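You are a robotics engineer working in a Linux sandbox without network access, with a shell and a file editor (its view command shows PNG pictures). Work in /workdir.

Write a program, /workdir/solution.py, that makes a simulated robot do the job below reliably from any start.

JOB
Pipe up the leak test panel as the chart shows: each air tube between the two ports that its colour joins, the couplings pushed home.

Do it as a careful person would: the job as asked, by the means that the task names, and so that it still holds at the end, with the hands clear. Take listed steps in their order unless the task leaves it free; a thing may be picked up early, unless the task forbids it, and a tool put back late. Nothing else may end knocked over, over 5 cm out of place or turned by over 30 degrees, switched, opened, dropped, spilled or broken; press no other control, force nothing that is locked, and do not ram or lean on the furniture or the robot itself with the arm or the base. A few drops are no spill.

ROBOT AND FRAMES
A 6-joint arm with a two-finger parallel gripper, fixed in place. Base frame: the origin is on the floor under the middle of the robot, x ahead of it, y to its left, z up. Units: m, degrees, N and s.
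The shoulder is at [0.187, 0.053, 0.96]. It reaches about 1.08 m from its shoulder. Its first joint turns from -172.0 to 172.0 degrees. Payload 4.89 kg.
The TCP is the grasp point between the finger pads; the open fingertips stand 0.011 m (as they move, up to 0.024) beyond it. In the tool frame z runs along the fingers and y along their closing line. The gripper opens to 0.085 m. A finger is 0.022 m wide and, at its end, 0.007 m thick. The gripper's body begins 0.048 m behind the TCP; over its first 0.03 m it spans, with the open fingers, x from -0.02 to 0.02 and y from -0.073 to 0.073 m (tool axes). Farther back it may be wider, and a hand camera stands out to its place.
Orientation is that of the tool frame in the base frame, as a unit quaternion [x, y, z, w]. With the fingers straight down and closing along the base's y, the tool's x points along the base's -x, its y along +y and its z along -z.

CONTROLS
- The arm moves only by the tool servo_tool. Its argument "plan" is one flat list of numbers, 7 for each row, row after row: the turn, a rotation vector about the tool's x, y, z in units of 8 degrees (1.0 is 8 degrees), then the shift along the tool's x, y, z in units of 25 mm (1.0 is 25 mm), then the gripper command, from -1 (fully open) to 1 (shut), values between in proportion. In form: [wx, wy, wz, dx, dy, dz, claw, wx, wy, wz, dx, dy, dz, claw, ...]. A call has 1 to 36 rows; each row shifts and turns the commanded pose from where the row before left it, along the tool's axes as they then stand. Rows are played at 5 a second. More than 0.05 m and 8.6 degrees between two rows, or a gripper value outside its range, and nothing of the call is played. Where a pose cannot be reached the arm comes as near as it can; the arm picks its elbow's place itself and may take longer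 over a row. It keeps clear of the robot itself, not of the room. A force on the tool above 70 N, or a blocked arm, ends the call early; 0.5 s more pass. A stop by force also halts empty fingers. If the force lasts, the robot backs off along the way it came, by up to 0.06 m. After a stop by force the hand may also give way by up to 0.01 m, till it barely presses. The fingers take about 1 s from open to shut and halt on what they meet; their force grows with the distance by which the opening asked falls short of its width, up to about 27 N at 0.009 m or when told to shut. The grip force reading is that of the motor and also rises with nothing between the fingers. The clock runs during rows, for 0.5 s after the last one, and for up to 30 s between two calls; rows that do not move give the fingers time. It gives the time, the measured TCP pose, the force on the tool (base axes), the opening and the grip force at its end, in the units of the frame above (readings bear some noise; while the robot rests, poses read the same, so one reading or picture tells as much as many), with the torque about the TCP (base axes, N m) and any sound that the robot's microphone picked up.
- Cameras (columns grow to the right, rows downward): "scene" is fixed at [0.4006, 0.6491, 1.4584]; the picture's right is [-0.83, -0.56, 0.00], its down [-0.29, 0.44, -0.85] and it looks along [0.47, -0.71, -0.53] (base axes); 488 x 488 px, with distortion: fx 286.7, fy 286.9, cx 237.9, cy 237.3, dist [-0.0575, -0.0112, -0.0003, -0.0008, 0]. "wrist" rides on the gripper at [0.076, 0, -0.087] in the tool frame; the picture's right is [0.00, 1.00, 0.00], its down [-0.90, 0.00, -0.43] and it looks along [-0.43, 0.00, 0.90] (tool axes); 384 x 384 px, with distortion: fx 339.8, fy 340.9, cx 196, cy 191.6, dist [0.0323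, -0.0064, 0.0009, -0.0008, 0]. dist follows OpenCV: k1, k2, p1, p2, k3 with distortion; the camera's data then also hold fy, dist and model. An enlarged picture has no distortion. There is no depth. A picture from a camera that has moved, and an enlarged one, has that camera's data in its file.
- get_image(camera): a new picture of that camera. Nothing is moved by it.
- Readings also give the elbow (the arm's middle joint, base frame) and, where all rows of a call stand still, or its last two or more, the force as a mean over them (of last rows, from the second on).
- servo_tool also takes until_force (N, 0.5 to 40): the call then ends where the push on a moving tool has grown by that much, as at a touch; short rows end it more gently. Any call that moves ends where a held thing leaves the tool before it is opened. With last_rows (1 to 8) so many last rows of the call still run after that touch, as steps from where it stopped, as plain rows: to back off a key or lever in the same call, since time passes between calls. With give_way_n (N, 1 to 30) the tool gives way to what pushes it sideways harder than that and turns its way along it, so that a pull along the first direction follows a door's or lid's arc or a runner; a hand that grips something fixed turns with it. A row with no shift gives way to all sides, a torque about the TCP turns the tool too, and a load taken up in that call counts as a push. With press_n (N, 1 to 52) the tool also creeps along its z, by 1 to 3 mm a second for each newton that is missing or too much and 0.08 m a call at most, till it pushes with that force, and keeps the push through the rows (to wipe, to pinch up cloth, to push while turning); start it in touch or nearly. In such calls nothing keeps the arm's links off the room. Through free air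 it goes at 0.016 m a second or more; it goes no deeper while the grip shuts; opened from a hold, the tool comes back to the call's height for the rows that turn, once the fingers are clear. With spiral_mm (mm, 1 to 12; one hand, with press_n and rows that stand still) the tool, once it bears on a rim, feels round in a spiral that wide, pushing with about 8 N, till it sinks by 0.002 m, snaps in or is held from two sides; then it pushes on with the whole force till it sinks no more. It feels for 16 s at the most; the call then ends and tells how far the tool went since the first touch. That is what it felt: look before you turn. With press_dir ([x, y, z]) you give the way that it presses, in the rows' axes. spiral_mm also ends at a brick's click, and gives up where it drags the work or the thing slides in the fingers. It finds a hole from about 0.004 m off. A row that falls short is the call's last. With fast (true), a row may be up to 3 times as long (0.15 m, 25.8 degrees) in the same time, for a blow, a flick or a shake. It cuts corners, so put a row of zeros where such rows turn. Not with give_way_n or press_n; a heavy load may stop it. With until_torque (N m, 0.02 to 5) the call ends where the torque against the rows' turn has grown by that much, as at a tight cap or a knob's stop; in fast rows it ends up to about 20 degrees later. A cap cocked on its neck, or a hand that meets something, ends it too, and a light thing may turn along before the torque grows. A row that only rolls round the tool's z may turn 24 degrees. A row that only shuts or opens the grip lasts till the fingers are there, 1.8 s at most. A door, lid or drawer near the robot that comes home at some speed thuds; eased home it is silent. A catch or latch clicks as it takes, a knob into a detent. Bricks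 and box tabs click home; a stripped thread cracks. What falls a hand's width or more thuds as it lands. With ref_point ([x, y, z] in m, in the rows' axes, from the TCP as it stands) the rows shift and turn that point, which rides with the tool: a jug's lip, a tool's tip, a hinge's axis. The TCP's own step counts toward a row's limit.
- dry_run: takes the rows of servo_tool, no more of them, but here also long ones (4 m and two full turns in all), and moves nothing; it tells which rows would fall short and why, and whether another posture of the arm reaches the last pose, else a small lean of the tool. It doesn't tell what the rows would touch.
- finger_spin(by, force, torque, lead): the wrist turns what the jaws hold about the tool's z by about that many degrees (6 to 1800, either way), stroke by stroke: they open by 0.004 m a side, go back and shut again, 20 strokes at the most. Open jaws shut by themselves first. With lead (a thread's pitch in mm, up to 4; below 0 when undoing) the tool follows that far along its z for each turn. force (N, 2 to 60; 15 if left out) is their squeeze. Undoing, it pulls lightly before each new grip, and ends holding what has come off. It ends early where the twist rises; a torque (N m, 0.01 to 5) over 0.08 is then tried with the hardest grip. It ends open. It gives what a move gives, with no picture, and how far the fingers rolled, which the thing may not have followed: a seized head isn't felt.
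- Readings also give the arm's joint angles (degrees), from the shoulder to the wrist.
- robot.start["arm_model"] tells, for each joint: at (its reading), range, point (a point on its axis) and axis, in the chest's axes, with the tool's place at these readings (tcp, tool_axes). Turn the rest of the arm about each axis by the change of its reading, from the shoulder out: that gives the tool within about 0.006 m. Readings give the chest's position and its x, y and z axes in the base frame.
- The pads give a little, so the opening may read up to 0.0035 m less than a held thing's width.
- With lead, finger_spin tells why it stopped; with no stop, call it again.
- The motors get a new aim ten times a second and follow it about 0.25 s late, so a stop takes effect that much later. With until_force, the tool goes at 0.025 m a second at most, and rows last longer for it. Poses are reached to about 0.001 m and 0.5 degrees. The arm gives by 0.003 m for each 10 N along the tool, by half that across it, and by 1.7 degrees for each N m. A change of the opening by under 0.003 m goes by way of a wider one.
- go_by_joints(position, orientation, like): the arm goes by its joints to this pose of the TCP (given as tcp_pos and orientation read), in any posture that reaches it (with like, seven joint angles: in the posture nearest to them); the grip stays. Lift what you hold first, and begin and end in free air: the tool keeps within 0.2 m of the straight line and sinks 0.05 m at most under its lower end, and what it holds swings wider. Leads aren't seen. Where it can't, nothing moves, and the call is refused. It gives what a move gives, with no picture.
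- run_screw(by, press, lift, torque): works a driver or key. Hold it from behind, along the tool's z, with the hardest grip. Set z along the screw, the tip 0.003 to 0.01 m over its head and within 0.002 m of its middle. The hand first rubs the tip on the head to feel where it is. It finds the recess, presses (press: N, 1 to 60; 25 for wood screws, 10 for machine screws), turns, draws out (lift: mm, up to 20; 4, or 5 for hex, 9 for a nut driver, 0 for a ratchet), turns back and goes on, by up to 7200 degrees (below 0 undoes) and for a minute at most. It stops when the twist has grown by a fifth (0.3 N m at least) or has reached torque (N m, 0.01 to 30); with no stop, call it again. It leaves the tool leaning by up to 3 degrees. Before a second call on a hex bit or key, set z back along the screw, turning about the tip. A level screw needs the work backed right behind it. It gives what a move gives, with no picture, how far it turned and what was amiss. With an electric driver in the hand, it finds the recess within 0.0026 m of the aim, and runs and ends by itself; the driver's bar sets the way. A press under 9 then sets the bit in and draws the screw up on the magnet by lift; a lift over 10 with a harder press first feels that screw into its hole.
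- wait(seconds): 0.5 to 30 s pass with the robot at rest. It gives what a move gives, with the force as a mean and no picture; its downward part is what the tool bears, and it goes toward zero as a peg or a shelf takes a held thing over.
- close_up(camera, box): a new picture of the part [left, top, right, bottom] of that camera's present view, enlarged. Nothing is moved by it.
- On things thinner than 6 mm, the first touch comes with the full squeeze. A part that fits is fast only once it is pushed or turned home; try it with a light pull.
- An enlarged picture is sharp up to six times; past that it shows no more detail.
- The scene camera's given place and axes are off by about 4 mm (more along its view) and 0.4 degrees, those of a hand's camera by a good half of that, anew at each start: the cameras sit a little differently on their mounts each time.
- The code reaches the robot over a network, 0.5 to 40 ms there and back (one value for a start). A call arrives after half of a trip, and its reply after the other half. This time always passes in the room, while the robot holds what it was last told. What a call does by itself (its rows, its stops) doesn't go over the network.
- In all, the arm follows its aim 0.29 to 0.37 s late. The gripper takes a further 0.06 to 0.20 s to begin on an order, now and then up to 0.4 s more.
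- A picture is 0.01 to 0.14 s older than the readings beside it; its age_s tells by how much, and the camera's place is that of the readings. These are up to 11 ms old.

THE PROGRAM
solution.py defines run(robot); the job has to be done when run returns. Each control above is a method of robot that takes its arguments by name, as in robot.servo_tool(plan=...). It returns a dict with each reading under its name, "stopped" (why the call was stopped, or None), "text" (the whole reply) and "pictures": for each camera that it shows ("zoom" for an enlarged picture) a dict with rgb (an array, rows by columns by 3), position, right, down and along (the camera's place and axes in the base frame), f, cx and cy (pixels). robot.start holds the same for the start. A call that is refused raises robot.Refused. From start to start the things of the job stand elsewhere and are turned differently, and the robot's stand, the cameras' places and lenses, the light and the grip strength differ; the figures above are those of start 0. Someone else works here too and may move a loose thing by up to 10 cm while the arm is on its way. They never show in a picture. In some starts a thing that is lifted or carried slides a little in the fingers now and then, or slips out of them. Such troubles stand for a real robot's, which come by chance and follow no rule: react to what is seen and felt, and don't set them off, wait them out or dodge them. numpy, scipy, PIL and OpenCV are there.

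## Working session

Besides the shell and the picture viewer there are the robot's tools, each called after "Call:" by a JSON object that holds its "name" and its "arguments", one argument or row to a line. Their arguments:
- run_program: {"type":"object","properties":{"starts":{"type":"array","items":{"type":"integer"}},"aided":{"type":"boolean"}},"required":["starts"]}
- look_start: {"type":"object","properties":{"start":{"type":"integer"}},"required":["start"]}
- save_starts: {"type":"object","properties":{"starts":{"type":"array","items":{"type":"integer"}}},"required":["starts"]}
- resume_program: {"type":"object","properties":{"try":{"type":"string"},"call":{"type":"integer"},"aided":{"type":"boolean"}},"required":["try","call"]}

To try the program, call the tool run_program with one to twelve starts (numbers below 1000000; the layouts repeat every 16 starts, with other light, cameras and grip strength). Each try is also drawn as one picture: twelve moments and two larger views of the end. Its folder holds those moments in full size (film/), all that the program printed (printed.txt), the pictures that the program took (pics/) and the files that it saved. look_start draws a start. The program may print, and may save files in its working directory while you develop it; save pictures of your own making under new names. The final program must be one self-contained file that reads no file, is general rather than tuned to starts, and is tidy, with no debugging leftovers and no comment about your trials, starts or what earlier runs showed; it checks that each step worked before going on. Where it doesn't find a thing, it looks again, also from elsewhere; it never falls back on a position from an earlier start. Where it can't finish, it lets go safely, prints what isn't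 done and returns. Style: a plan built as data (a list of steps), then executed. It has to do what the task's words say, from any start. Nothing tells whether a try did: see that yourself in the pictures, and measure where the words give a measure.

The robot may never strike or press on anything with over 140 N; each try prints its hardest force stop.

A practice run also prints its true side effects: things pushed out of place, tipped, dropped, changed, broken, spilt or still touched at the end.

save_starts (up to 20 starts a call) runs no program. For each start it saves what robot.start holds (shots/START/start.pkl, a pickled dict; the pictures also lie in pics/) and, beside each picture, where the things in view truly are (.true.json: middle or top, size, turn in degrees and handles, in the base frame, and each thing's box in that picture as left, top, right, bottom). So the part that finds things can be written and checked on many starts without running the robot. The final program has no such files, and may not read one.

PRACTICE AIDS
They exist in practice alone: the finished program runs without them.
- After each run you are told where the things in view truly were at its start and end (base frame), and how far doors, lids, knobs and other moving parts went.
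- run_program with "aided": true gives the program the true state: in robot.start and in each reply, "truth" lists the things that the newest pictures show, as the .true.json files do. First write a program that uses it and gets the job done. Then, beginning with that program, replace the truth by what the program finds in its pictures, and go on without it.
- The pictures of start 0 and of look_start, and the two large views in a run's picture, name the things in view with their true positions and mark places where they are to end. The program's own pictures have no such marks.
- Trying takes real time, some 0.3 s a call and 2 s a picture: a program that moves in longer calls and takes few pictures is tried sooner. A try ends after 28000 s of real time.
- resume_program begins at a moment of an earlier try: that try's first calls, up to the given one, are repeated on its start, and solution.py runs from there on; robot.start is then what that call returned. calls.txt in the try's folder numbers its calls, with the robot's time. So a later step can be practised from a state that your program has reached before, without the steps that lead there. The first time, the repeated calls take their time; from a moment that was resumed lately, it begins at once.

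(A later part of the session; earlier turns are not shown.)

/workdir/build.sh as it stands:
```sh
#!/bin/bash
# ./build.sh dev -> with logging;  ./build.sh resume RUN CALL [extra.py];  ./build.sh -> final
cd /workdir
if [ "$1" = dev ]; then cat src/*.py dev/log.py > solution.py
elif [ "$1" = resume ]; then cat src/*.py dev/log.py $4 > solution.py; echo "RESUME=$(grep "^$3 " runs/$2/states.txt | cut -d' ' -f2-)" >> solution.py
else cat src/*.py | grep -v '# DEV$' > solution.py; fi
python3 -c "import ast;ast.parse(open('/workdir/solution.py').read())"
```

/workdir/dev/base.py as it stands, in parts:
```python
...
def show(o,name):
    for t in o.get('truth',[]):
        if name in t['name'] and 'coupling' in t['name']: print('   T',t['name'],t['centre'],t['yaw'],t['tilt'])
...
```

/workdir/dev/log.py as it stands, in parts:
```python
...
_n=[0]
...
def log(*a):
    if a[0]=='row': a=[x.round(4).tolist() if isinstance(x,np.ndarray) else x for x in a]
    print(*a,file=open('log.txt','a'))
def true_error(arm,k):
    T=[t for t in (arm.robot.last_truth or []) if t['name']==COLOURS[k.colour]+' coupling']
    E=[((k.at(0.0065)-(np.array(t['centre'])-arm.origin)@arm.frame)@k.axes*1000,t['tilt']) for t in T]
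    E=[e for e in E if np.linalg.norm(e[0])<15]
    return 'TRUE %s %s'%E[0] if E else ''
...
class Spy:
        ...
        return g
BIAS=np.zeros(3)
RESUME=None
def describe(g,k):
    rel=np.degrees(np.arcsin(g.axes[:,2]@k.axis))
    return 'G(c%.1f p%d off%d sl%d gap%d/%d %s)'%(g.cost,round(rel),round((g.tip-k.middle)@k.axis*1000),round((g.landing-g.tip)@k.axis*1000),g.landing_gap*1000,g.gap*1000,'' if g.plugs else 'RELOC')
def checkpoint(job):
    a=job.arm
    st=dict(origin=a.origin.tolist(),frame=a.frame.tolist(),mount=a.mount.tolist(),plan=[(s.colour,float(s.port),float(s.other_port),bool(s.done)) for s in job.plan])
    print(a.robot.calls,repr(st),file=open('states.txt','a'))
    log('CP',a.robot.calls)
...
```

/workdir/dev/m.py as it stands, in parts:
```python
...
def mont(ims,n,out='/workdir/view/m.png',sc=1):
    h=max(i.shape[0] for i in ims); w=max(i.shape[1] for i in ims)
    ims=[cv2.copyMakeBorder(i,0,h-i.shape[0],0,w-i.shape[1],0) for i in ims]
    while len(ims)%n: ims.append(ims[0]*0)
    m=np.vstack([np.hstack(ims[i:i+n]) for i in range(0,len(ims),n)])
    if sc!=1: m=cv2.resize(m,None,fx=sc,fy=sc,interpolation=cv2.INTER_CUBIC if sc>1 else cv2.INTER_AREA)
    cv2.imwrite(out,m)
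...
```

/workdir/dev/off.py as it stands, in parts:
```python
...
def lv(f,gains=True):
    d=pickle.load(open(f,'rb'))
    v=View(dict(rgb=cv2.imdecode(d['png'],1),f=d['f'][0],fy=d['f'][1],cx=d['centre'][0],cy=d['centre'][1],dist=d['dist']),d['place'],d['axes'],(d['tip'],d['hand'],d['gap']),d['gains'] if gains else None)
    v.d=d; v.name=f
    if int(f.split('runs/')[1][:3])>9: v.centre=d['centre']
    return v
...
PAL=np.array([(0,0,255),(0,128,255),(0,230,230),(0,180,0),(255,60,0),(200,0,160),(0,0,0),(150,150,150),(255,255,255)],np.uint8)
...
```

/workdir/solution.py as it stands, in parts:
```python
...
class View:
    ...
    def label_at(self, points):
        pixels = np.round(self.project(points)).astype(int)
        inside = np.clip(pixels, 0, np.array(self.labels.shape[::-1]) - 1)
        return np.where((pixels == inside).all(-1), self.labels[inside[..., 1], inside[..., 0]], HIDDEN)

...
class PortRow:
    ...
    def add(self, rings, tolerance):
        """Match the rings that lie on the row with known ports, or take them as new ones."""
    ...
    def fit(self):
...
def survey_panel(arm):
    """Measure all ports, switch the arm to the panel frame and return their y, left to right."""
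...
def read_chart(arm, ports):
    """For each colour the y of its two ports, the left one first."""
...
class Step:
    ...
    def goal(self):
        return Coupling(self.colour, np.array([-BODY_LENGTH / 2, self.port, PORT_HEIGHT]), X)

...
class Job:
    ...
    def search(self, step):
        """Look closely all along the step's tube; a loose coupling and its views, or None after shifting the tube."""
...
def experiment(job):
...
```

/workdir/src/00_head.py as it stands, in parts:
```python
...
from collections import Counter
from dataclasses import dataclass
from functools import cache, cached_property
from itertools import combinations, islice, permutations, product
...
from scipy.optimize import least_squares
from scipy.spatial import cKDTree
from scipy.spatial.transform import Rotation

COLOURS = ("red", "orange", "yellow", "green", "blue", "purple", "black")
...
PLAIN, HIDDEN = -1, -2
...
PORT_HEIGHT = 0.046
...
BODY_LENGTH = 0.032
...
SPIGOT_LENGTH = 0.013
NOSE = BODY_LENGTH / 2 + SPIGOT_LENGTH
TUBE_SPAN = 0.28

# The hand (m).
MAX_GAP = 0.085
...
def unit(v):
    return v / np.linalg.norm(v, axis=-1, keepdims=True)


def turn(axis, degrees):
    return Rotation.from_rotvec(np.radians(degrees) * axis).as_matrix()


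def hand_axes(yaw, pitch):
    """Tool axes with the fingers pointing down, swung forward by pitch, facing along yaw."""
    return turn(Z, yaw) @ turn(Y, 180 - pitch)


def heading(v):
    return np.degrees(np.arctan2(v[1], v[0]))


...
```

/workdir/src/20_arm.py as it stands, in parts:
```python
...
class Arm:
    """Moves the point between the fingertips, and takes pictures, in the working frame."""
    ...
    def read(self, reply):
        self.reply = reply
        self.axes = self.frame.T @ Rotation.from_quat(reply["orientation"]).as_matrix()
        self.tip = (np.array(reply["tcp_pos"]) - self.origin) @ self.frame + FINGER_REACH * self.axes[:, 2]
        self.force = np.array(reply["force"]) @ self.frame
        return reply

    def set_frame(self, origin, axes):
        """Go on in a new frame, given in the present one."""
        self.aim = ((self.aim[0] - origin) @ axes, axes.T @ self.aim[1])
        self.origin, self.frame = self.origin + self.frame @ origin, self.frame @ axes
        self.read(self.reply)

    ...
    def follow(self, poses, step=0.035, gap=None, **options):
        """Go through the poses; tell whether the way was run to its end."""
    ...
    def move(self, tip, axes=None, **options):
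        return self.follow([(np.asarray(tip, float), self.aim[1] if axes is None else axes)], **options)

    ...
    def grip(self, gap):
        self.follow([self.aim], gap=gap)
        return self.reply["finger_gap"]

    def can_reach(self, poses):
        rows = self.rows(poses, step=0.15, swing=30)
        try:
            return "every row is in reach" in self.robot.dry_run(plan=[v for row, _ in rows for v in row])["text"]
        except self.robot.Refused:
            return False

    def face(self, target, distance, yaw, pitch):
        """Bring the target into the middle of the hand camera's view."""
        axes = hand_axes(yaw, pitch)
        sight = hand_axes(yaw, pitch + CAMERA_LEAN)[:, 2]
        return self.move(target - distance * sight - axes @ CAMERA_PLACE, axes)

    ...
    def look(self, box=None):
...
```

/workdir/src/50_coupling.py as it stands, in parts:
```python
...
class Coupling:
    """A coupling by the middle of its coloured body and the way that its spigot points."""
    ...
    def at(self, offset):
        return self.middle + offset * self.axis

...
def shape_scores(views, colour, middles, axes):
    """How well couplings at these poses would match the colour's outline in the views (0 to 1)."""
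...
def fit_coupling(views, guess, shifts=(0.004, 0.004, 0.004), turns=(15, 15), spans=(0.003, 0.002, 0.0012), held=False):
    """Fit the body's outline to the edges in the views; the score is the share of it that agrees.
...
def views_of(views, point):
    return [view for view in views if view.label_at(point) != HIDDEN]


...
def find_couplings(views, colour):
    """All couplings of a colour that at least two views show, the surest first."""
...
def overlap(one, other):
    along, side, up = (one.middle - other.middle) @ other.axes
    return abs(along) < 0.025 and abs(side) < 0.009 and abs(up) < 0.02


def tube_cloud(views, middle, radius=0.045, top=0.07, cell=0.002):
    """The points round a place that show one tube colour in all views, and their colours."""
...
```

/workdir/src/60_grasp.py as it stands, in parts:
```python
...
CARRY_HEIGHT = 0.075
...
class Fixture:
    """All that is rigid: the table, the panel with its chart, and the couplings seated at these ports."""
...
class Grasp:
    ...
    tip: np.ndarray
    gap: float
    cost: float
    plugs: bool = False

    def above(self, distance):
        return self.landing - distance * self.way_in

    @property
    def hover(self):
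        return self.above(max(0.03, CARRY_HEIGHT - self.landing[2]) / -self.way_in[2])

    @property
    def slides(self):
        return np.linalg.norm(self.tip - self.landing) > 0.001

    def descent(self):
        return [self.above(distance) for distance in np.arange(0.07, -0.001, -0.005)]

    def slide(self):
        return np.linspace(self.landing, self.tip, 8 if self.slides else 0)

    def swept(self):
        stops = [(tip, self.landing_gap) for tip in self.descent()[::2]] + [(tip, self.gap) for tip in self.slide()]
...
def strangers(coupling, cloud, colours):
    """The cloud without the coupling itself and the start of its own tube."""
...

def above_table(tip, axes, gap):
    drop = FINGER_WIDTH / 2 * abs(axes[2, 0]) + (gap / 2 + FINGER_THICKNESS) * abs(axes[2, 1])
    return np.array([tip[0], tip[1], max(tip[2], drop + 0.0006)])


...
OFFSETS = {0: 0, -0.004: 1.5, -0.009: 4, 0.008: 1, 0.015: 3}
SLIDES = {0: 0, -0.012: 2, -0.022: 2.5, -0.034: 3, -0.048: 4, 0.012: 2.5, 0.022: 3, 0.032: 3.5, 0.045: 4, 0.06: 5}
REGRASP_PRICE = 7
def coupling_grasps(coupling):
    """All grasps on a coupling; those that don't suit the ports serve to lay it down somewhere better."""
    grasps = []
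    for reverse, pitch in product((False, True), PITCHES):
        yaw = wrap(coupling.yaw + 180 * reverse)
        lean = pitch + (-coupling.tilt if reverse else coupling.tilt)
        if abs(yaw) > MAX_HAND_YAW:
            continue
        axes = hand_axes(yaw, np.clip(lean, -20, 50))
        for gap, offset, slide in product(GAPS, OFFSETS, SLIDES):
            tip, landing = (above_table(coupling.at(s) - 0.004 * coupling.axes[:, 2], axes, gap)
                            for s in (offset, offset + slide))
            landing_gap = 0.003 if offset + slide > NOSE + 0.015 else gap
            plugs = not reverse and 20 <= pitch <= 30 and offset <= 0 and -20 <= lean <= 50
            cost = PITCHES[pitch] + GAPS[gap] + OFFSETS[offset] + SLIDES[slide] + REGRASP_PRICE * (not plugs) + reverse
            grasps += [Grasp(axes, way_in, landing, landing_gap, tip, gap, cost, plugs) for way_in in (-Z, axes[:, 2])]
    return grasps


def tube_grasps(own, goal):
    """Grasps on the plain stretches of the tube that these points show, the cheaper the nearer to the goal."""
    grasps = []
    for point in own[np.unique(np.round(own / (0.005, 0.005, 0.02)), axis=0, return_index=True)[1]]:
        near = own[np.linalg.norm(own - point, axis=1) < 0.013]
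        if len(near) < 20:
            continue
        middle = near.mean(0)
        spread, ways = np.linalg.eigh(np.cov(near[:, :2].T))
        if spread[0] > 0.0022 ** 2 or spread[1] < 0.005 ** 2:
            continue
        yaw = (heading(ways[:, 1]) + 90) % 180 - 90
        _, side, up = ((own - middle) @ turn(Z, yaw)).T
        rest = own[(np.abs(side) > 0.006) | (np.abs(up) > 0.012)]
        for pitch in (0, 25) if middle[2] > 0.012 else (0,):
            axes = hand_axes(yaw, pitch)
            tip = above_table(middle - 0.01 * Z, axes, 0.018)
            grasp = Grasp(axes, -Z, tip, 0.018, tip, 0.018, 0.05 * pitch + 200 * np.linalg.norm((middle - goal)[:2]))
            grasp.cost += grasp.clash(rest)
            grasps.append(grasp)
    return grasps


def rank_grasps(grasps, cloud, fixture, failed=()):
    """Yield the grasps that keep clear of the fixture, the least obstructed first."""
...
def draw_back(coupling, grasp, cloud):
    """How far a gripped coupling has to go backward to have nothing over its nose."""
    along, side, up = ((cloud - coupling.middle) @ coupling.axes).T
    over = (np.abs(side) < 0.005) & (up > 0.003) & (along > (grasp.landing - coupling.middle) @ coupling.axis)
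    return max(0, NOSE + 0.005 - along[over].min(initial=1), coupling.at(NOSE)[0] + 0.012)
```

View /workdir/view/m1.png

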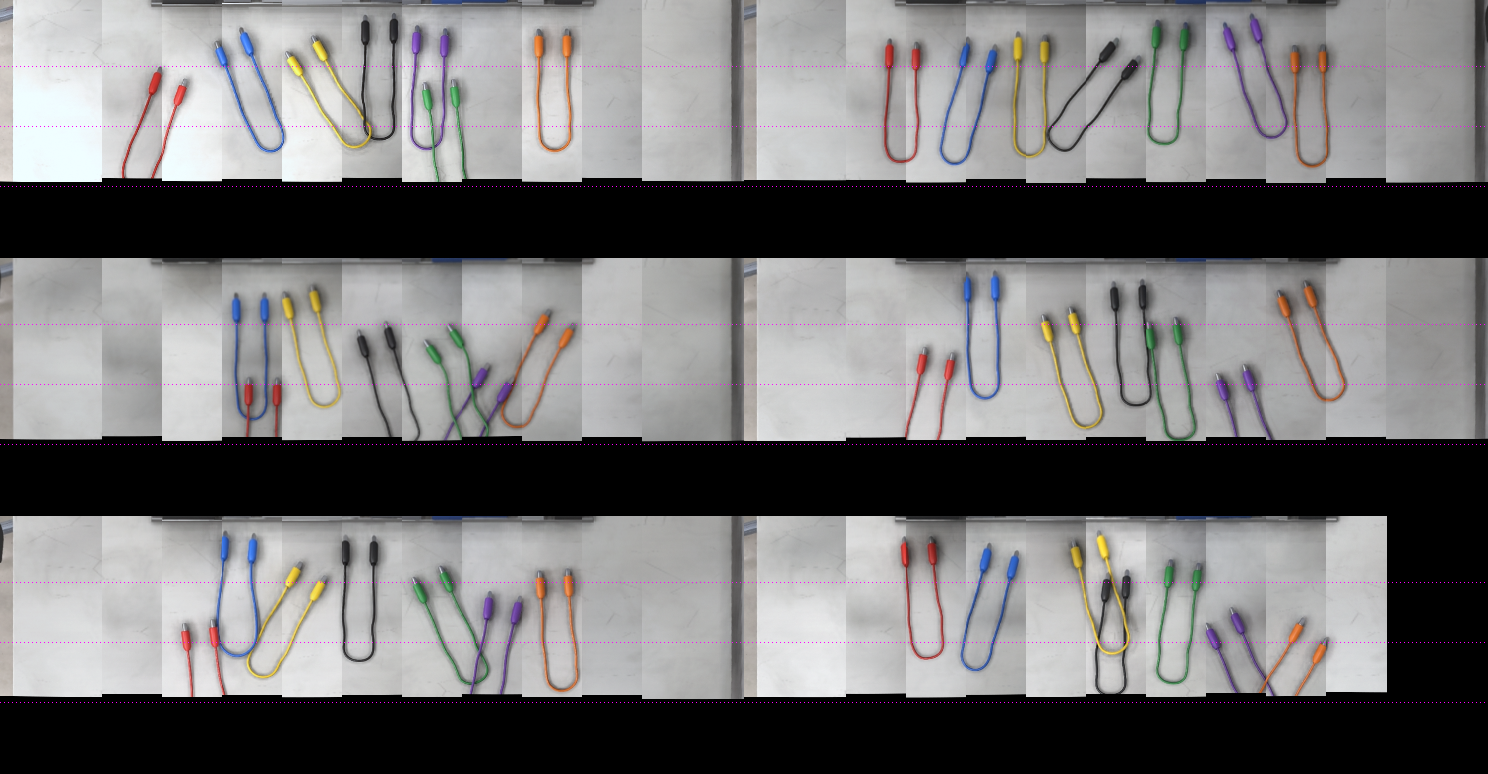

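View /workdir/view/m.png

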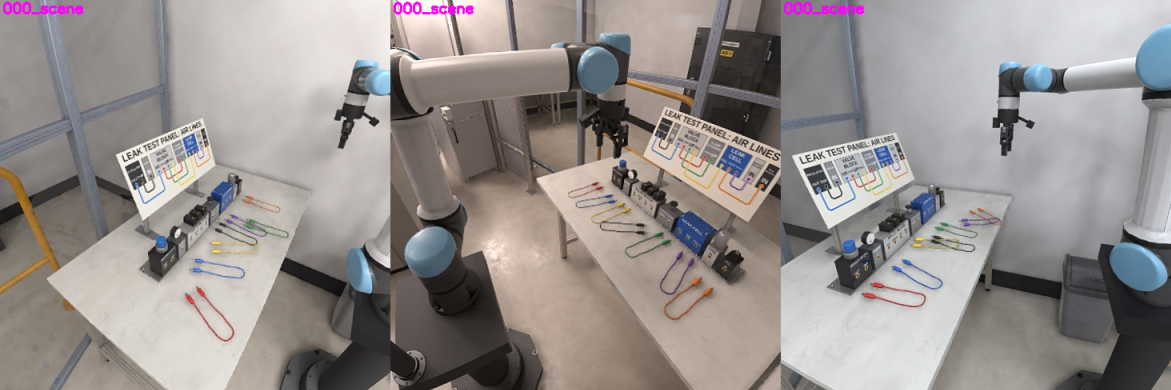

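```bash
cd /workdir; mkdir -p old; cp -r src old/src_011; python3 - <<'EOF'
import re
def sub(f,a,b):
    s=open(f).read(); assert s.count(a)==1,(f,a,s.count(a)); open(f,'w').write(s.replace(a,b))
h='src/00_head.py'
sub(h,'from dataclasses import dataclass\n','from dataclasses import dataclass, field\n')
sub(h,'from scipy.spatial import cKDTree\n','from scipy.sparse.csgraph import dijkstra\nfrom scipy.spatial import cKDTree\n')
sub(h,'TUBE_SPAN = 0.28\n','TUBE_LENGTH = 0.374\nTUBE_SPAN = 0.28\nTABLE_DEPTH = 0.31\n')
g='src/60_grasp.py'
sub(g,'SLIDES = {0: 0, -0.012: 2, -0.022: 2.5, -0.034: 3, -0.048: 4, 0.012','SLIDES = {0: 0, -0.012: 2, -0.022: 3, 0.012')
sub(g,'''def tube_grasps(own, goal):
    """Grasps on the plain stretches of the tube that these points show, the cheaper the nearer to the goal."""''','''def tube_grasps(own, course):
    """Grasps on the plain stretches of the tube that these points show."""''')
sub(g,'0.05 * pitch + 200 * np.linalg.norm((middle - goal)[:2]))','0.05 * pitch + 200 * course.misfit(middle))')
sub(g,'''def above_table(tip, axes, gap):''','''def above_table(tip, axes, gap, room=0.0006):''')
sub(g,'drop + 0.0006)])','drop + room)])')
sub(g,'''            tip, landing = (above_table(coupling.at(s) - 0.004 * coupling.axes[:, 2], axes, gap)
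                            for s in (offset, offset + slide))''','''            tip, landing = (above_table(coupling.at(s) - 0.004 * coupling.axes[:, 2], axes, gap, 0.0015 if slide else 0.0006)
                            for s in (offset - 0.002 * (slide > 0.02), offset + slide))''')
open('src/50_coupling.py','a').write('''class Course:
    """A tube as seen from above, measured along its length from each of its known ends.

    It is best gripped at the given length from the first end.
    """

    def __init__(self, points, ends, grip_at):
        self.points = np.unique(np.round(points[:, :2] / 0.003), axis=0) * 0.003
        self.tree = cKDTree(self.points)
        self.links = self.tree.sparse_distance_matrix(self.tree, 0.02, output_type="coo_matrix").tocsr()
        if not ends:
            crowd = self.tree.query_ball_point(self.points, 0.06, return_length=True)
            ends = [self.farthest(self.points[np.argmax(crowd)])]
        self.ends = ends
        self.lengths = np.array([self.lengths_from(end) for end in ends])
        wanted = np.array([grip_at, TUBE_LENGTH - grip_at])[:len(ends), None]
        self.misfits = np.abs(np.minimum(self.lengths, 1) - wanted).mean(0)

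    def lengths_from(self, place):
        distance, nearest = self.tree.query(place[:2])
        return distance + dijkstra(self.links, indices=nearest)

    def farthest(self, place):
        return self.points[np.argmax(np.nan_to_num(self.lengths_from(place), posinf=0))]

    def lengths_to(self, place):
        return self.lengths[:, self.tree.query(place[:2])[1]]

    def misfit(self, place):
        return self.misfits[self.tree.query(place[:2])[1]] - self.misfits.min()

    @property
    def grip_place(self):
        return np.array([*self.points[np.argmin(self.misfits)], 0.005])

    @property
    def last_end(self):
        return self.ends[1][:2] if len(self.ends) > 1 else self.farthest(self.ends[0])


''')
EOF
cat > src/65_plan.py <<'EOF'
# ---------------------------------------------------------------- the plan

@dataclass(eq=False)
class Tube:
    """An air tube, the y of its two ports, and those of them that hold its couplings."""
    colour: int
    ports: list
    seated: list = field(default_factory=list)

    @property
    def name(self):
        return COLOURS[self.colour]

    @property
    def open_ports(self):
        return [port for port in self.ports if port not in self.seated]

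    @property
    def centre(self):
        return np.mean(self.ports)

    def seat(self, port):
        return Coupling(self.colour, np.array([-BODY_LENGTH / 2, port, PORT_HEIGHT]), X)


@dataclass
class Step:
    """One of the job's actions, "lay_out", "plug_end" or "inspect", and the tube that it is for."""
    action: str
    tube: Tube


def build_plan(tubes, cloud, colours):
    """The steps that are left to do, given how the tubes lie on the table."""
    plan = []
    for tube in tube_order([tube for tube in tubes if tube.open_ports], cloud, colours):
        if not tube.seated:
            plan.append(Step("lay_out", tube))
        plan += [Step("plug_end", tube) for _ in tube.open_ports]
    return plan + [Step("inspect", tube) for tube in sorted(tubes, key=lambda tube: tube.centre)]


def tube_order(tubes, cloud, colours):
    """The order in which the least of the later tubes lies in front of the ports of the earlier ones."""
    in_the_way = {}
    for first, later in permutations(tubes, 2):
        in_front = np.abs(cloud[colours == later.colour, 1] - first.centre) < np.ptp(first.ports) / 2 + 0.02
        in_the_way[first, later] = in_front.sum() / max(len(in_front), 1)
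    return min(permutations(tubes), key=lambda order: sum(in_the_way[pair] for pair in combinations(order, 2)))


def first_end_cost(tube, port, coupling, partner):
    """The price of starting a tube this way: for crossing its legs, winding them up and dragging the other end."""
    side = np.sign(coupling.at(-0.03)[1] - partner.at(-0.03)[1])
    crosses = side * (port - tube.centre) < 0
    winds = side * (port - partner.middle[1]) < 0.02
    drag = max(0, np.linalg.norm(tube.seat(port).middle - partner.middle) - TUBE_SPAN)
    return 12 * crosses + 14 * winds + 300 * drag


EOF
cat > src/66_watch.py <<'EOF'
# ---------------------------------------------------------------- watching the table

class Watch:
    """Keeps pictures of the table up to date and finds the tubes and their couplings in them."""

    def __init__(self, arm):
        self.arm = arm
        self.pictures = {}
        self.fresh = set()
        self.ghosts = []

    @property
    def views(self):
        return list(self.pictures.values())

    def outdate(self, *ys):
        self.fresh = {(x, y) for x, y in self.fresh if not min(ys) - 0.25 < y < max(ys) + 0.25}

    def get_ready(self):
        tip = self.arm.aim[0]
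        if tip[2] < 0.105:
            self.arm.move((min(tip[0], -0.06), tip[1], 0.12))
        if abs(self.arm.yaw) > 60:
            self.arm.move((min(tip[0], -0.1), tip[1], 0.13), hand_axes(0, 10))
        self.arm.gap = MAX_GAP

    def overview(self, thorough=False):
        """Renew the outdated pictures; if thorough, all of them, and add the front of the table."""
        ys = [round(0.1 * i, 1) for i in range(-5, 6)][::1 if self.arm.tip[1] < 0 else -1]
        stations = [(-0.12, y) for y in ys]
        self.pictures = {station: self.pictures[station] for station in stations if station in self.fresh}
        if thorough:
            self.pictures = {}
            stations += [(-0.27, y) for y in ys[::-1]]
        self.fresh = set(self.pictures)
        self.get_ready()
        for x, y in stations:
            if (x, y) not in self.fresh:
                self.arm.face(np.array([x, y, 0]), 0.34, 0, (8, -12)[round(10 * y) % 2] - 12 * (x < -0.2))
                self.pictures[x, y] = self.arm.look()
                self.fresh.add((x, y))
        if self.arm.gains is None:
            self.arm.gains = np.median([view.gains for view in self.views], axis=0)

    def close_views(self, place, slants=((-40, 12), (0, -10), (40, 12)), box=(90, 86, 302, 298)):
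        self.get_ready()
        views = []
        for yaw, pitch in slants:
            self.arm.face(np.array([min(place[0], -0.045), place[1], place[2]]), 0.25, yaw, pitch)
            views.append(self.arm.look(box))
        return views

    def cloud(self):
        """The points of all tubes that the overview shows, and their colours."""
        parts = [tube_cloud(self.views, np.array([-0.2, y]), 0.2, cell=0.003) for y in (-0.4, 0, 0.4)]
        return tuple(np.concatenate(part) for part in zip(*parts))

    @staticmethod
    def unplugged(views, tube):
        return [coupling for coupling in find_couplings(views, tube.colour)
                if all(np.linalg.norm(coupling.middle - tube.seat(port).middle) > 0.018 for port in tube.seated)]

    def loose(self, tube):
        """The tube's couplings that are still to be plugged, as far as the overview shows them."""
        found = [coupling for coupling in self.unplugged(self.views, tube)
                 if not any(ghost.colour == tube.colour and overlap(coupling, ghost) for ghost in self.ghosts)]
        return found[:len(tube.open_ports)]

    def find_ends(self, tube):
        """The tube's loose couplings as they lie now; if one is missing, the whole table is looked over."""
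        for thorough in (False, True):
            self.overview(thorough)
            ends = self.loose(tube)
            if len(ends) == len(tube.open_ports):
                break
        return ends

    def confirm(self, tube, coupling):
        """The coupling as a close look shows it, or None, and the views."""
        self.outdate(coupling.middle[1])
        views = self.close_views(coupling.middle)
        found = self.unplugged(views, tube)
        nearest = min(found, key=lambda other: np.linalg.norm(other.middle - coupling.middle), default=None)
        if nearest is None or np.linalg.norm(nearest.middle - coupling.middle) > 0.025:
            self.ghosts.append(coupling)
            return None, views
        return nearest, views

    def view_from_hover(self):
        return self.arm.look((70, 0, 322, 252))

    def coupling_stayed(self, coupling):
        view = self.view_from_hover()
        if view.label_at(coupling.middle) == HIDDEN:
            return True
        now = fit_coupling([view], coupling, shifts=(0.001, 0.001, 0.001), turns=(3, 3))
        log("hover", round(now.score, 2), (now.middle - coupling.middle) * 1000)  # DEV
        return now.score > 0.3 and np.linalg.norm(now.middle - coupling.middle) < 0.003

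    def tube_stayed(self, colour, points):
        labels = self.view_from_hover().label_at(points)
        log("hover", round(np.sum(labels == colour) / max(np.sum(labels != HIDDEN), 1), 2), np.array([np.sum(labels != HIDDEN)]))  # DEV
        return np.sum(labels == colour) >= 0.35 * np.sum(labels != HIDDEN)

    def in_port(self, seat):
        """The coupling that sits in this seat or part of the way out of it, or None."""
        for options in (dict(slants=((0, -10),)), {}):
            views = self.close_views(seat.middle, **options)
            fits = [fit_coupling(views, Coupling(seat.colour, seat.at(-out), X), shifts=(0.004, 0.001, 0.0003),
                                 turns=(2, 1), spans=(0.0015, 0.001)) for out in np.arange(0, SPIGOT_LENGTH, 0.002)]
            seen = max(fits, key=lambda fit: fit.score)
            shape = shape_scores(views, seat.colour, seen.middle[None], seen.axis[None])[0]
            log("seated", COLOURS[seat.colour], len(views), round(seen.score, 2), round(shape, 2), (seen.middle - seat.middle) * 1000)  # DEV
            if seen.score > (0.5 if options else 0.3) and shape > 0.7:
                return Coupling(seat.colour, seat.at(seen.middle[0] - seat.middle[0]), X)
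        return None


EOF
cat > src/68_hand.py <<'EOF'
# ---------------------------------------------------------------- handling

PLUG_PITCHES = (14, 42)
COUPLING_GAPS = (0.012, 0.0152)
TUBE_GAPS = (0.0012, 0.0055)
TOUCH_FORCE = 4
ENTRY_FORCE = 7
PUSH_FORCE = 17


class Hand:
    """Picks couplings and tubes up, carries them, and plugs them in or lays them down."""

    def __init__(self, arm):
        self.arm = arm
        self.held = None

    @property
    def holds_coupling(self):
        return COUPLING_GAPS[0] < self.arm.reply["finger_gap"] < COUPLING_GAPS[1]

    @property
    def holds_tube(self):
        return TUBE_GAPS[0] < self.arm.reply["finger_gap"] < TUBE_GAPS[1]

    def note_hold(self, coupling):
        """Keep the coupling's pose in the tool's axes."""
        arm = self.arm
        self.held = Coupling(coupling.colour, (coupling.middle - arm.tip) @ arm.axes,
                             unit(coupling.axis @ arm.axes * (1, 0, 1)))

    @property
    def level_pitch(self):
        """The hand's pitch at which the held coupling is level."""
        return np.degrees(np.arctan(-self.held.axis[2] / self.held.axis[0]))

    def pose_for(self, x, y, z):
        """The hand's pose that holds the coupling level and square to the panel, with its shoulder here."""
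        axes = hand_axes(0, self.level_pitch)
        return np.array([x, y, z]) - axes @ self.held.at(BODY_LENGTH / 2), axes

    def gently(self, poses, step=0.005):
        return self.arm.follow(poses, step=step, until_force=TOUCH_FORCE)

    @staticmethod
    def approach(grasp):
        halfway = hand_axes(heading(-grasp.axes[:, 0]) / 2, 10)
        return [(np.array([min(grasp.hover[0], -0.075), grasp.hover[1], grasp.hover[2] + 0.035]), halfway),
                (grasp.hover + 0.02 * Z, grasp.axes), (grasp.hover, grasp.axes)]

    def can_take(self, grasp):
        return self.arm.can_reach(self.approach(grasp) + [(grasp.landing, grasp.axes), (grasp.tip, grasp.axes)])

    def hover(self, grasp):
        return self.arm.follow(self.approach(grasp), gap=grasp.gap)

    def close_on(self, grasp):
        """From the hover, go to the grasp and shut the fingers; False if something is in their way."""
        arm = self.arm
        arm.place(grasp.hover, gap=grasp.landing_gap)
        if arm.place(grasp.above(0.018), step=0.005, until_force=TOUCH_FORCE):
            self.gently([(grasp.landing, grasp.axes)], step=0.0015)
        log("down", (arm.tip - grasp.landing) * 1000, bool(arm.reply["stopped"]))  # DEV
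        if np.linalg.norm(arm.tip - grasp.landing) > 0.005:
            return False
        if grasp.slides:
            lift = (arm.tip[2] - grasp.landing[2] + 0.0015) * Z if arm.reply["stopped"] else 0
            arm.move(grasp.landing + lift)
            arm.grip(grasp.gap)
            self.gently([(grasp.tip + lift, grasp.axes), (grasp.tip, grasp.axes)], step=0.002)
            log("slide", (arm.tip - grasp.tip) * 1000, bool(arm.reply["stopped"]))  # DEV
        arm.grip(0)
        log("gap", arm.reply["finger_gap"])  # DEV
        return True

    def back_out(self, grasp):
        """Open the fingers and go back the way they came."""
        self.arm.grip(grasp.gap)
        if grasp.slides and self.arm.tip[2] < grasp.tip[2] + 0.005:
            self.gently([(grasp.landing + 0.002 * Z, grasp.axes)])
        self.arm.move(grasp.hover, grasp.axes, step=0.008)

    def lift(self, coupling, grasp, back):
        """Draw the gripped coupling backward by this much, then take it up to the carrying height."""
        self.note_hold(coupling)
        self.held.middle[1] = 0
        clear = self.arm.aim[0] - back * unit(coupling.axis * (1, 1, 0)) + 0.001 * Z
        way = [(clear, grasp.axes), (clear + grasp.hover - grasp.landing, grasp.axes)]
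        return self.gently(way) and self.holds_coupling

    def carry(self, x, y, axes):
        return self.gently([(np.array([x, y, CARRY_HEIGHT]), axes)], step=0.01)

    def check_hold(self):
        """See how the coupling sits in the fingers now; tell whether it can be plugged in like that."""
        arm = self.arm
        view = arm.look((126, 176, 266, 316))
        guess = Coupling(self.held.colour, arm.tip + arm.axes @ self.held.middle, arm.axes @ self.held.axis)
        fits = [fit_coupling([view], Coupling(guess.colour, guess.at(shift), guess.axes @ turn(Y, tilt)[:, 0]),
                             shifts=(0.004, 0.002, 0.0001), turns=(0.3, 3), spans=(0.003, 0.0015, 0.0007), held=True)
                for shift, tilt in product(np.linspace(-0.012, 0.012, 7), (0, -14, 14))]
        seen = max(fits, key=lambda fit: fit.score - 8 * np.linalg.norm(fit.middle - guess.middle)
                   - 0.008 * abs(fit.tilt - guess.tilt))
        log("hold", round(seen.score, 2), (seen.middle - guess.middle) * 1000, round(seen.tilt - guess.tilt, 1), true_error(arm, seen))  # DEV
        if seen.score > 0.3:
            self.note_hold(seen)
        ahead = self.held.middle @ self.held.axis
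        return self.holds_coupling and PLUG_PITCHES[0] < self.level_pitch < PLUG_PITCHES[1] and -0.004 < ahead < 0.014

    def enter(self, port):
        """Bring the spigot half way into the port, feeling round for the hole if it meets the rim."""
        arm = self.arm
        way = [self.pose_for(-0.034, port, CARRY_HEIGHT), self.pose_for(-SPIGOT_LENGTH - 0.007, port, PORT_HEIGHT)]
        if not (self.gently(way) and arm.place(*self.pose_for(-SPIGOT_LENGTH - 0.005, port, PORT_HEIGHT))):
            return False
        inside = self.pose_for(-SPIGOT_LENGTH / 2, port, PORT_HEIGHT)[0]
        arm.move(inside, step=0.001, until_force=ENTRY_FORCE)
        log("enter", (arm.tip - inside) * 1000, arm.force, bool(arm.reply["stopped"]))  # DEV
        if self.holds_coupling and arm.tip[0] < inside[0] - 0.0035:
            arm.follow([arm.aim] * 3, press_n=8, spiral_mm=4, press_dir=[float(v) for v in X @ arm.aim[1]])
            log("spiral", (arm.tip - inside) * 1000, arm.force, arm.reply.get("heard"))  # DEV
            arm.aim = (arm.tip, arm.aim[1])
        return self.holds_coupling and arm.tip[0] > inside[0] - 0.004

    def push_home(self, port):
        """Push the coupling in, and try with a light pull whether it has latched."""
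        arm = self.arm
        home = self.pose_for(0, port, PORT_HEIGHT)[0][0]
        snapped = arm.heard("snap")
        arm.move(arm.aim[0] + (home + 0.01 - arm.aim[0][0]) * X, step=0.001, until_force=PUSH_FORCE)
        snapped |= arm.heard("snap")
        log("push", (arm.tip - self.pose_for(0, port, PORT_HEIGHT)[0]) * 1000, arm.force, arm.reply.get("heard"), bool(arm.reply["stopped"]))  # DEV
        deepest = arm.tip[0]
        gave = arm.move(arm.aim[0] + (deepest - 0.006 - arm.aim[0][0]) * X, step=0.0007, until_force=TOUCH_FORCE)
        log("pull", round((arm.tip[0] - deepest) * 1000, 1), arm.force, not gave)  # DEV
        fast = self.holds_coupling and not gave and arm.tip[0] > deepest - 0.0015
        return fast and (snapped or deepest > home - 0.0015)

    def withdraw(self):
        """Take the coupling back from a port that it didn't go into; False if it sticks there."""
        tip, axes = self.arm.aim
        way = [(np.array([min(tip[0], -0.045), *tip[1:]]), axes), (np.array([-0.07, tip[1], CARRY_HEIGHT]), axes)]
        return self.arm.follow(way, step=0.001, until_force=ENTRY_FORCE)

    def let_go(self):
        arm = self.arm
        arm.grip(max(arm.reply["finger_gap"], 0.006) + 0.01)
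        tip, axes = arm.aim
        arm.move(tip + axes[:, 2] * max(0.095 - tip[2], 0.02) / axes[2, 2], step=0.01)
        self.held = None

    def lay_down(self):
        """Lower whatever is in the fingers onto the table, and let go of it."""
        tip, axes = self.arm.aim
        if self.arm.reply["finger_gap"] > TUBE_GAPS[0]:
            self.gently([(above_table((min(tip[0], -0.06), tip[1], 0), axes, 0.026, room=0.002), axes)], step=0.003)
        self.let_go()


EOF
cat > src/70_job.py <<'EOF'
# ---------------------------------------------------------------- the job

ROUNDS = 4
TRIES = 8
HOME_TOLERANCE = 0.0013
MAX_GRASP_COST = {0: 7, 1: 15}


class Job:
    def __init__(self, arm, tubes):
        self.arm, self.tubes = arm, tubes
        self.watch, self.hand = Watch(arm), Hand(arm)
        self.failed_grasps = []
        self.mishaps = []

    @property
    def fixture(self):
        return Fixture(max(max(tube.ports) for tube in self.tubes) + 0.055,
                       [port for tube in self.tubes for port in tube.seated])

    def make_plan(self):
        self.watch.overview()
        return build_plan(self.tubes, *self.watch.cloud())

    def execute(self, plan):
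        """Take the steps in their order, trying each again till it has worked."""
        log("plan", [step.tube.name for step in plan if step.action == "lay_out"])  # DEV
        for step in plan:
            self.watch.ghosts.clear()
            for _ in range(TRIES):
                checkpoint(self, plan, step)  # DEV
                try:
                    if getattr(self, step.action)(step.tube):
                        break
                except (self.arm.robot.Refused, ValueError) as error:
                    print(f"The {step.tube.name} tube's step {step.action} was broken off: {error}")
                    import traceback; traceback.print_exc()  # DEV
                    self.free_hand()

    def free_hand(self):
        if self.arm.gap == 0:
            self.hand.lay_down()
        self.watch.get_ready()

    # ------------------------------------------------------------ the actions

    def lay_out(self, tube):
        """Unless the tube lies free in front of its ports, lay it there on top of all others."""
        ends = self.watch.find_ends(tube)
        cloud, colours = self.watch.cloud()
        own = colours == tube.colour
        touches = np.sum(clearance(cloud[own, :2], cloud[~own]) < 0.008) > 2
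        handy = [end for end in ends if abs(end.middle[1] - tube.centre) < 0.1 and abs(end.yaw) < 60]
        return (len(handy) == 2 and not touches) or self.relay(tube, ends)

    def plug_end(self, tube):
        """One try at plugging in one more end of the tube; it ends with empty fingers."""
        hand = self.hand
        ends = self.watch.find_ends(tube)
        for port, end in product(tube.open_ports, ends):
            if np.linalg.norm(end.middle - tube.seat(port).middle) < SPIGOT_LENGTH and self.secure(tube, port):
                return True
        if not ends:
            self.rearrange(tube, ends)
            return False
        port, coupling = self.choose(tube, ends)
        log("port", round(port, 3))  # DEV
        grasp = self.pick(tube, coupling, ends)
        if grasp is None:
            return False
        self.watch.outdate(coupling.middle[1], port)
        if not grasp.plugs:
            self.park(tube)
        elif not hand.carry(-0.115, port, hand_axes(0, hand.level_pitch)):
            log("carry stopped", self.arm.force)  # DEV
            self.mishaps.append((tube.colour, self.arm.tip))
            hand.lay_down()
        elif not hand.check_hold():
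            self.park(tube)
        elif hand.enter(port) and hand.push_home(port):
            hand.let_go()
            tube.seated.append(port)
        elif hand.withdraw():
            self.park(tube)
        else:
            hand.let_go()
        return port in tube.seated

    def inspect(self, tube):
        return all([self.secure(tube, port) for port in list(tube.seated)])

    # ------------------------------------------------------------ couplings

    def mishaps_at(self, coupling):
        return sum(colour == coupling.colour and np.linalg.norm((place - coupling.middle)[:2]) < 0.015
                   for colour, place in self.mishaps)

    def hindrance(self, coupling):
        cloud = strangers(coupling, *tube_cloud(views_of(self.watch.views, coupling.middle), coupling.middle))
        plain = [grasp for grasp in coupling_grasps(coupling) if not grasp.slides]
        best = next(rank_grasps(plain, cloud, self.fixture), None)
        return min(best.cost if best else np.inf, 10) + 5 * self.mishaps_at(coupling)

    def choose(self, tube, ends):
        """The port and the coupling that are best taken next."""
        hindrances = {end: self.hindrance(end) for end in ends}

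        def cost(option):
            port, end = option
            return hindrances[end] + 5 * abs(port - end.middle[1]) \
                + sum(first_end_cost(tube, port, end, partner) for partner in ends if partner is not end)

        return min(product(tube.open_ports, ends), key=cost)

    def best_grasp(self, grasps, cloud):
        ranked = rank_grasps(grasps, cloud, self.fixture, self.failed_grasps)
        return next((grasp for grasp in islice(ranked, 40) if self.hand.can_take(grasp)), None)

    def pick(self, tube, glimpse, ends):
        """Take a coupling up and return the grasp; None if that didn't work or the tube had to be moved."""
        hand = self.hand
        coupling, views = self.watch.confirm(tube, glimpse)
        if coupling is None:
            return None
        cloud = strangers(coupling, *tube_cloud(views, coupling.middle, radius=0.08))
        grasp = self.best_grasp(coupling_grasps(coupling), cloud)
        log("seen", coupling.middle * 1000, round(coupling.yaw), round(coupling.tilt), true_error(self.arm, coupling), grasp and describe(grasp, coupling))  # DEV
        mishaps = self.mishaps_at(coupling)
        self.mishaps.append((tube.colour, coupling.middle))
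        if grasp is None or mishaps % 3 == (0 if grasp.cost > MAX_GRASP_COST[len(tube.seated)] else 2):
            self.rearrange(tube, ends)
            return None
        if hand.hover(grasp) and self.watch.coupling_stayed(coupling):
            if not (hand.close_on(grasp) and hand.holds_coupling):
                hand.back_out(grasp)
            elif hand.lift(coupling, grasp, draw_back(coupling, grasp, cloud)):
                self.mishaps.pop()
                return grasp
            else:
                log("lift stopped", self.arm.force)  # DEV
                hand.lay_down()
        self.failed_grasps.append(grasp)
        return None

    def free_spot(self, tube, here, least=0.0):
        """A clear place for a coupling of the tube, at least this far from here."""
        cloud, colours = self.watch.cloud()
        ends = [end.at(s) for end in self.watch.loose(tube) for s in (-0.015, 0, 0.02)]
        spots = np.array(list(product(np.arange(-0.24, -0.085, 0.01), tube.centre + np.arange(-0.16, 0.161, 0.01))))
        way = np.linalg.norm(spots - here[:2], axis=1)
        merit = np.minimum(clearance(spots, np.vstack([cloud[colours != tube.colour], *ends])), 0.035)
        merit -= 0.08 * way + (way < least)
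        for port in tube.seated:
            merit -= np.maximum(np.linalg.norm(spots - (0, port), axis=1) - 0.2, 0)
        return spots[np.argmax(merit)]

    def park(self, tube):
        """Lay the held coupling down in a clear place, turned toward the panel."""
        hand = self.hand
        yaw = 110 * np.sign(self.arm.yaw) if hand.held.axis[0] > 0 else 0
        spot = self.free_spot(tube, self.arm.tip)
        log("park", spot * 1000, yaw)  # DEV
        hand.carry(*spot, hand_axes(yaw, np.clip(hand.level_pitch, 0, 35)))
        hand.lay_down()

    def secure(self, tube, port):
        """Look at a port, and push its coupling home if it stands out; tell whether it is home now."""
        hand, seat = self.hand, tube.seat(port)
        coupling = self.watch.in_port(seat)
        tube.seated = [other for other in tube.seated if other != port]
        if coupling is None:
            return False
        out = seat.middle[0] - coupling.middle[0]
        home = out < HOME_TOLERANCE
        if not home:
            self.watch.outdate(port)
            cloud = strangers(coupling, *tube_cloud(self.watch.close_views(seat.middle), seat.middle, top=0.09))
            grasp = self.best_grasp([g for g in coupling_grasps(coupling) if g.plugs and not g.slides], cloud)
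            log("press", round(out * 1000, 1), grasp and describe(grasp, coupling))  # DEV
            if grasp and hand.hover(grasp):
                if hand.close_on(grasp) and hand.holds_coupling:
                    hand.note_hold(coupling)
                    home = hand.push_home(port)
                if not home:
                    self.failed_grasps.append(grasp)
                hand.back_out(grasp)
        if home:
            tube.seated.append(port)
        return home

    # ------------------------------------------------------------ tubes

    def rearrange(self, tube, ends):
        """Move a tube whose couplings can't be seen or gripped where they lie."""
        if tube.seated:
            self.shift_end(tube, ends)
        else:
            self.relay(tube, ends)

    def take_tube(self, tube, ends, grip_at):
        """Grip the tube this far along from the first of its ends; return its course, or None."""
        hand = self.hand
        cloud, colours = self.watch.cloud()
        points = cloud[colours == tube.colour]
        if len(points) < 20:
            return None
        self.watch.outdate(*points[:, 1])
        place = Course(points, ends, grip_at).grip_place
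        cloud, colours = tube_cloud(self.watch.close_views(place, box=(26, 22, 366, 362)), place, radius=0.11)
        own = cloud[colours == tube.colour]
        course = Course(np.vstack([own, points]), ends, grip_at)
        grasp = self.best_grasp(tube_grasps(own, course), cloud[colours != tube.colour])
        log("take", place * 1000, grasp and (grasp.tip * 1000, round(grasp.cost, 1), course.lengths_to(grasp.tip) * 1000))  # DEV
        if grasp is None:
            return None
        gripped = own[np.linalg.norm((own - grasp.tip)[:, :2], axis=1) < 0.025]
        if hand.hover(grasp) and self.watch.tube_stayed(tube.colour, gripped):
            if hand.close_on(grasp) and hand.holds_tube:
                return course
            hand.back_out(grasp)
        self.failed_grasps.append(grasp)
        return None

    def laying_way(self, tube, hang):
        """The hand's way that lays a hanging tube down with its couplings in the clear, facing the ports."""
        cloud, colours = self.watch.cloud()
        places = np.array(list(product(np.arange(-0.22, -0.09, 0.015), tube.centre + np.arange(-0.12, 0.121, 0.015),
                                       range(-75, 76, 15))))
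        middles, turns = places * (1, 1, 0), np.array([turn(Z, yaw) for yaw in places[:, 2]])
        zone = np.array(list(product((-0.02, 0, 0.02), np.linspace(-0.05, 0.05, 7), (0,))))
        zones = middles[:, None] + np.einsum("nij,mj->nmi", turns, zone)
        tried = [place for colour, place in self.mishaps if colour == tube.colour]
        room = np.minimum(clearance(zones[..., :2], np.vstack([cloud[colours != tube.colour], *tried])), 0.015)
        bends = middles - (hang - NOSE) * turns[:, :, 0]
        merit = room.mean(1) - 0.04 * np.linalg.norm(middles - (-0.12, tube.centre, 0), axis=1) \
            - 0.00003 * np.abs(places[:, 2]) - np.maximum(-TABLE_DEPTH - bends[:, 0], 0) \
            - np.maximum(np.abs(bends[:, 1]) - self.fixture.half_width - 0.08, 0)
        for i in np.argsort(-merit)[:200:5]:
            yaw = min(places[i, 2] - 90, places[i, 2] + 90,
                      key=lambda yaw: abs(yaw - self.arm.yaw) + 360 * (abs(yaw) > 115))
            touchdown = middles[i] + 0.045 * turns[i, :, 0]
            tips = touchdown + (hang + 0.07) * Z, touchdown + (hang + 0.015) * Z, bends[i] + 0.014 * Z
            way = [(tip, hand_axes(yaw, 0)) for tip in tips]
            if self.arm.can_reach(way):
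                log("lay", places[i] * (1000, 1000, 1), round(hang * 1000), round(room[i].mean() * 1000, 1))  # DEV
                return way
        return None

    def relay(self, tube, ends):
        """Lift a loose tube by its bend till it hangs free of the others, and lay it before its ports."""
        hand = self.hand
        course = self.take_tube(tube, [end.middle for end in ends], TUBE_LENGTH / 2)
        if course is None:
            return False
        tip, axes = self.arm.aim
        off_middle = min(abs(course.lengths_to(tip).min() - TUBE_LENGTH / 2), 0.12)
        hang = TUBE_LENGTH / 2 + off_middle + 0.008
        top = np.array([-0.2, (tip[1] + np.mean([end[1] for end in course.ends])) / 2, hang + 0.08])
        self.watch.outdate(tip[1], tube.centre)
        way = hand.gently([(top, axes)], step=0.01) and self.laying_way(tube, hang)
        laid = bool(way) and hand.gently(way, step=0.01) and hand.holds_tube
        log("laid", laid, self.arm.tip * 1000, self.arm.reply["finger_gap"])  # DEV
        hand.lay_down()
        return laid

    def shift_end(self, tube, ends):
        """Lift a half plugged tube near its free end, and set that end down in a clear place."""
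        anchor = tube.seat(tube.seated[0]).middle
        course = self.take_tube(tube, [anchor] + [end.middle for end in ends], TUBE_LENGTH - 0.08)
        if course is None:
            return
        tip, axes = self.arm.aim
        slack = max(min(course.lengths_to(tip)[0], TUBE_SPAN) - 0.04, np.linalg.norm(tip - anchor))
        x, y = tip[:2] + self.free_spot(tube, course.last_end, least=0.04) - course.last_end
        reaches = [np.array([min(x, -0.09), y, z]) - anchor for z in (0.14, 0.03)]
        way = [(anchor + unit(reach) * min(np.linalg.norm(reach), slack), axes) for reach in reaches]
        self.hand.gently(way)
        log("shift", round(slack * 1000), self.arm.tip * 1000, bool(self.arm.reply["stopped"]))  # DEV
        self.hand.lay_down()


def run(robot):
    robot = Spy(robot)  # DEV
    arm = Arm(robot)
    if RESUME: return resume(arm)  # DEV
    try:
        chart = read_chart(arm, survey_panel(arm))
    except (Trouble, robot.Refused) as trouble:
        print(f"No tube is plugged in: {trouble}.")
        return
    tubes = [Tube(colour, ports) for colour, ports in chart.items()]
    job = Job(arm, tubes)
    try:
        for _ in range(ROUNDS):
            job.execute(job.make_plan())
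            if not any(tube.open_ports for tube in tubes):
                break
    except robot.Refused as refusal:
        print(f"The work was broken off: {refusal}")
    job.free_hand()
    arm.move((-0.25, 0, 0.25), hand_axes(0, 10))
    missing = [f"{len(tube.open_ports)} of the {tube.name} tube" for tube in tubes if tube.open_ports]
    print(f"Couplings that are not home: {', '.join(missing)}." if missing else "All couplings are home.")
EOF
python3 - <<'EOF'
def sub(f,a,b):
    s=open(f).read(); assert s.count(a)==1,(f,a,s.count(a)); open(f,'w').write(s.replace(a,b))
sub('src/20_arm.py','''    def set_frame(self''','''    @property
    def yaw(self):
        return heading(-self.aim[1][:, 0])

    def heard(self, sound):
        return sound in str(self.reply.get("heard"))

    def set_frame(self''')
sub('src/20_arm.py','''np.array(reply["force"]) @ self.frame\n''','''np.array(reply["force"]) @ self.frame  # DEV\n''')
sub('src/50_coupling.py','''class Course:''','''def clearance(spots, cloud):
    """How far these places are from the nearest point of the cloud, seen from above."""
    return cKDTree(np.vstack([cloud, X])[:, :2]).query(spots)[0]


class Course:''')
s=open('dev/log.py').read()
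s=s[:s.index('def checkpoint')]+'''def checkpoint(job,plan,step):
    a=job.arm
    st=dict(origin=a.origin.tolist(),frame=a.frame.tolist(),mount=a.mount.tolist(),tubes=[(t.colour,[float(p) for p in t.ports],[float(p) for p in t.seated]) for t in job.tubes],plan=[(s.action,s.tube.colour) for s in plan[[id(s) for s in plan].index(id(step)):]])
    print(a.robot.calls,repr(st),file=open('states.txt','a'))
    log('CP',a.robot.calls,step.action,step.tube.name,'v%d'%_n[0])
def resume(arm):
    arm.set_frame(np.array(RESUME['origin']),np.array(RESUME['frame'])); arm.mount=np.array(RESUME['mount'])
    arm.gap=arm.reply['finger_gap']
    job=Job(arm,[Tube(*s) for s in RESUME['tubes']])
    if 'experiment' in globals(): return experiment(job)
    job.execute([Step(a,job.tubes[c]) for a,c in RESUME['plan']])
    if any(t.open_ports for t in job.tubes): job.execute(job.make_plan())
    job.free_hand()
    print("open", [t.name for t in job.tubes if t.open_ports])
'''
open('dev/log.py','w').write(s.replace('BIAS=np.zeros(3)\n',''))
EOF
cat > dev/s.py <<'EOF'
import sys,re,glob
# compact log: successes in one word, others in full
full='all' in sys.argv
def short(l):
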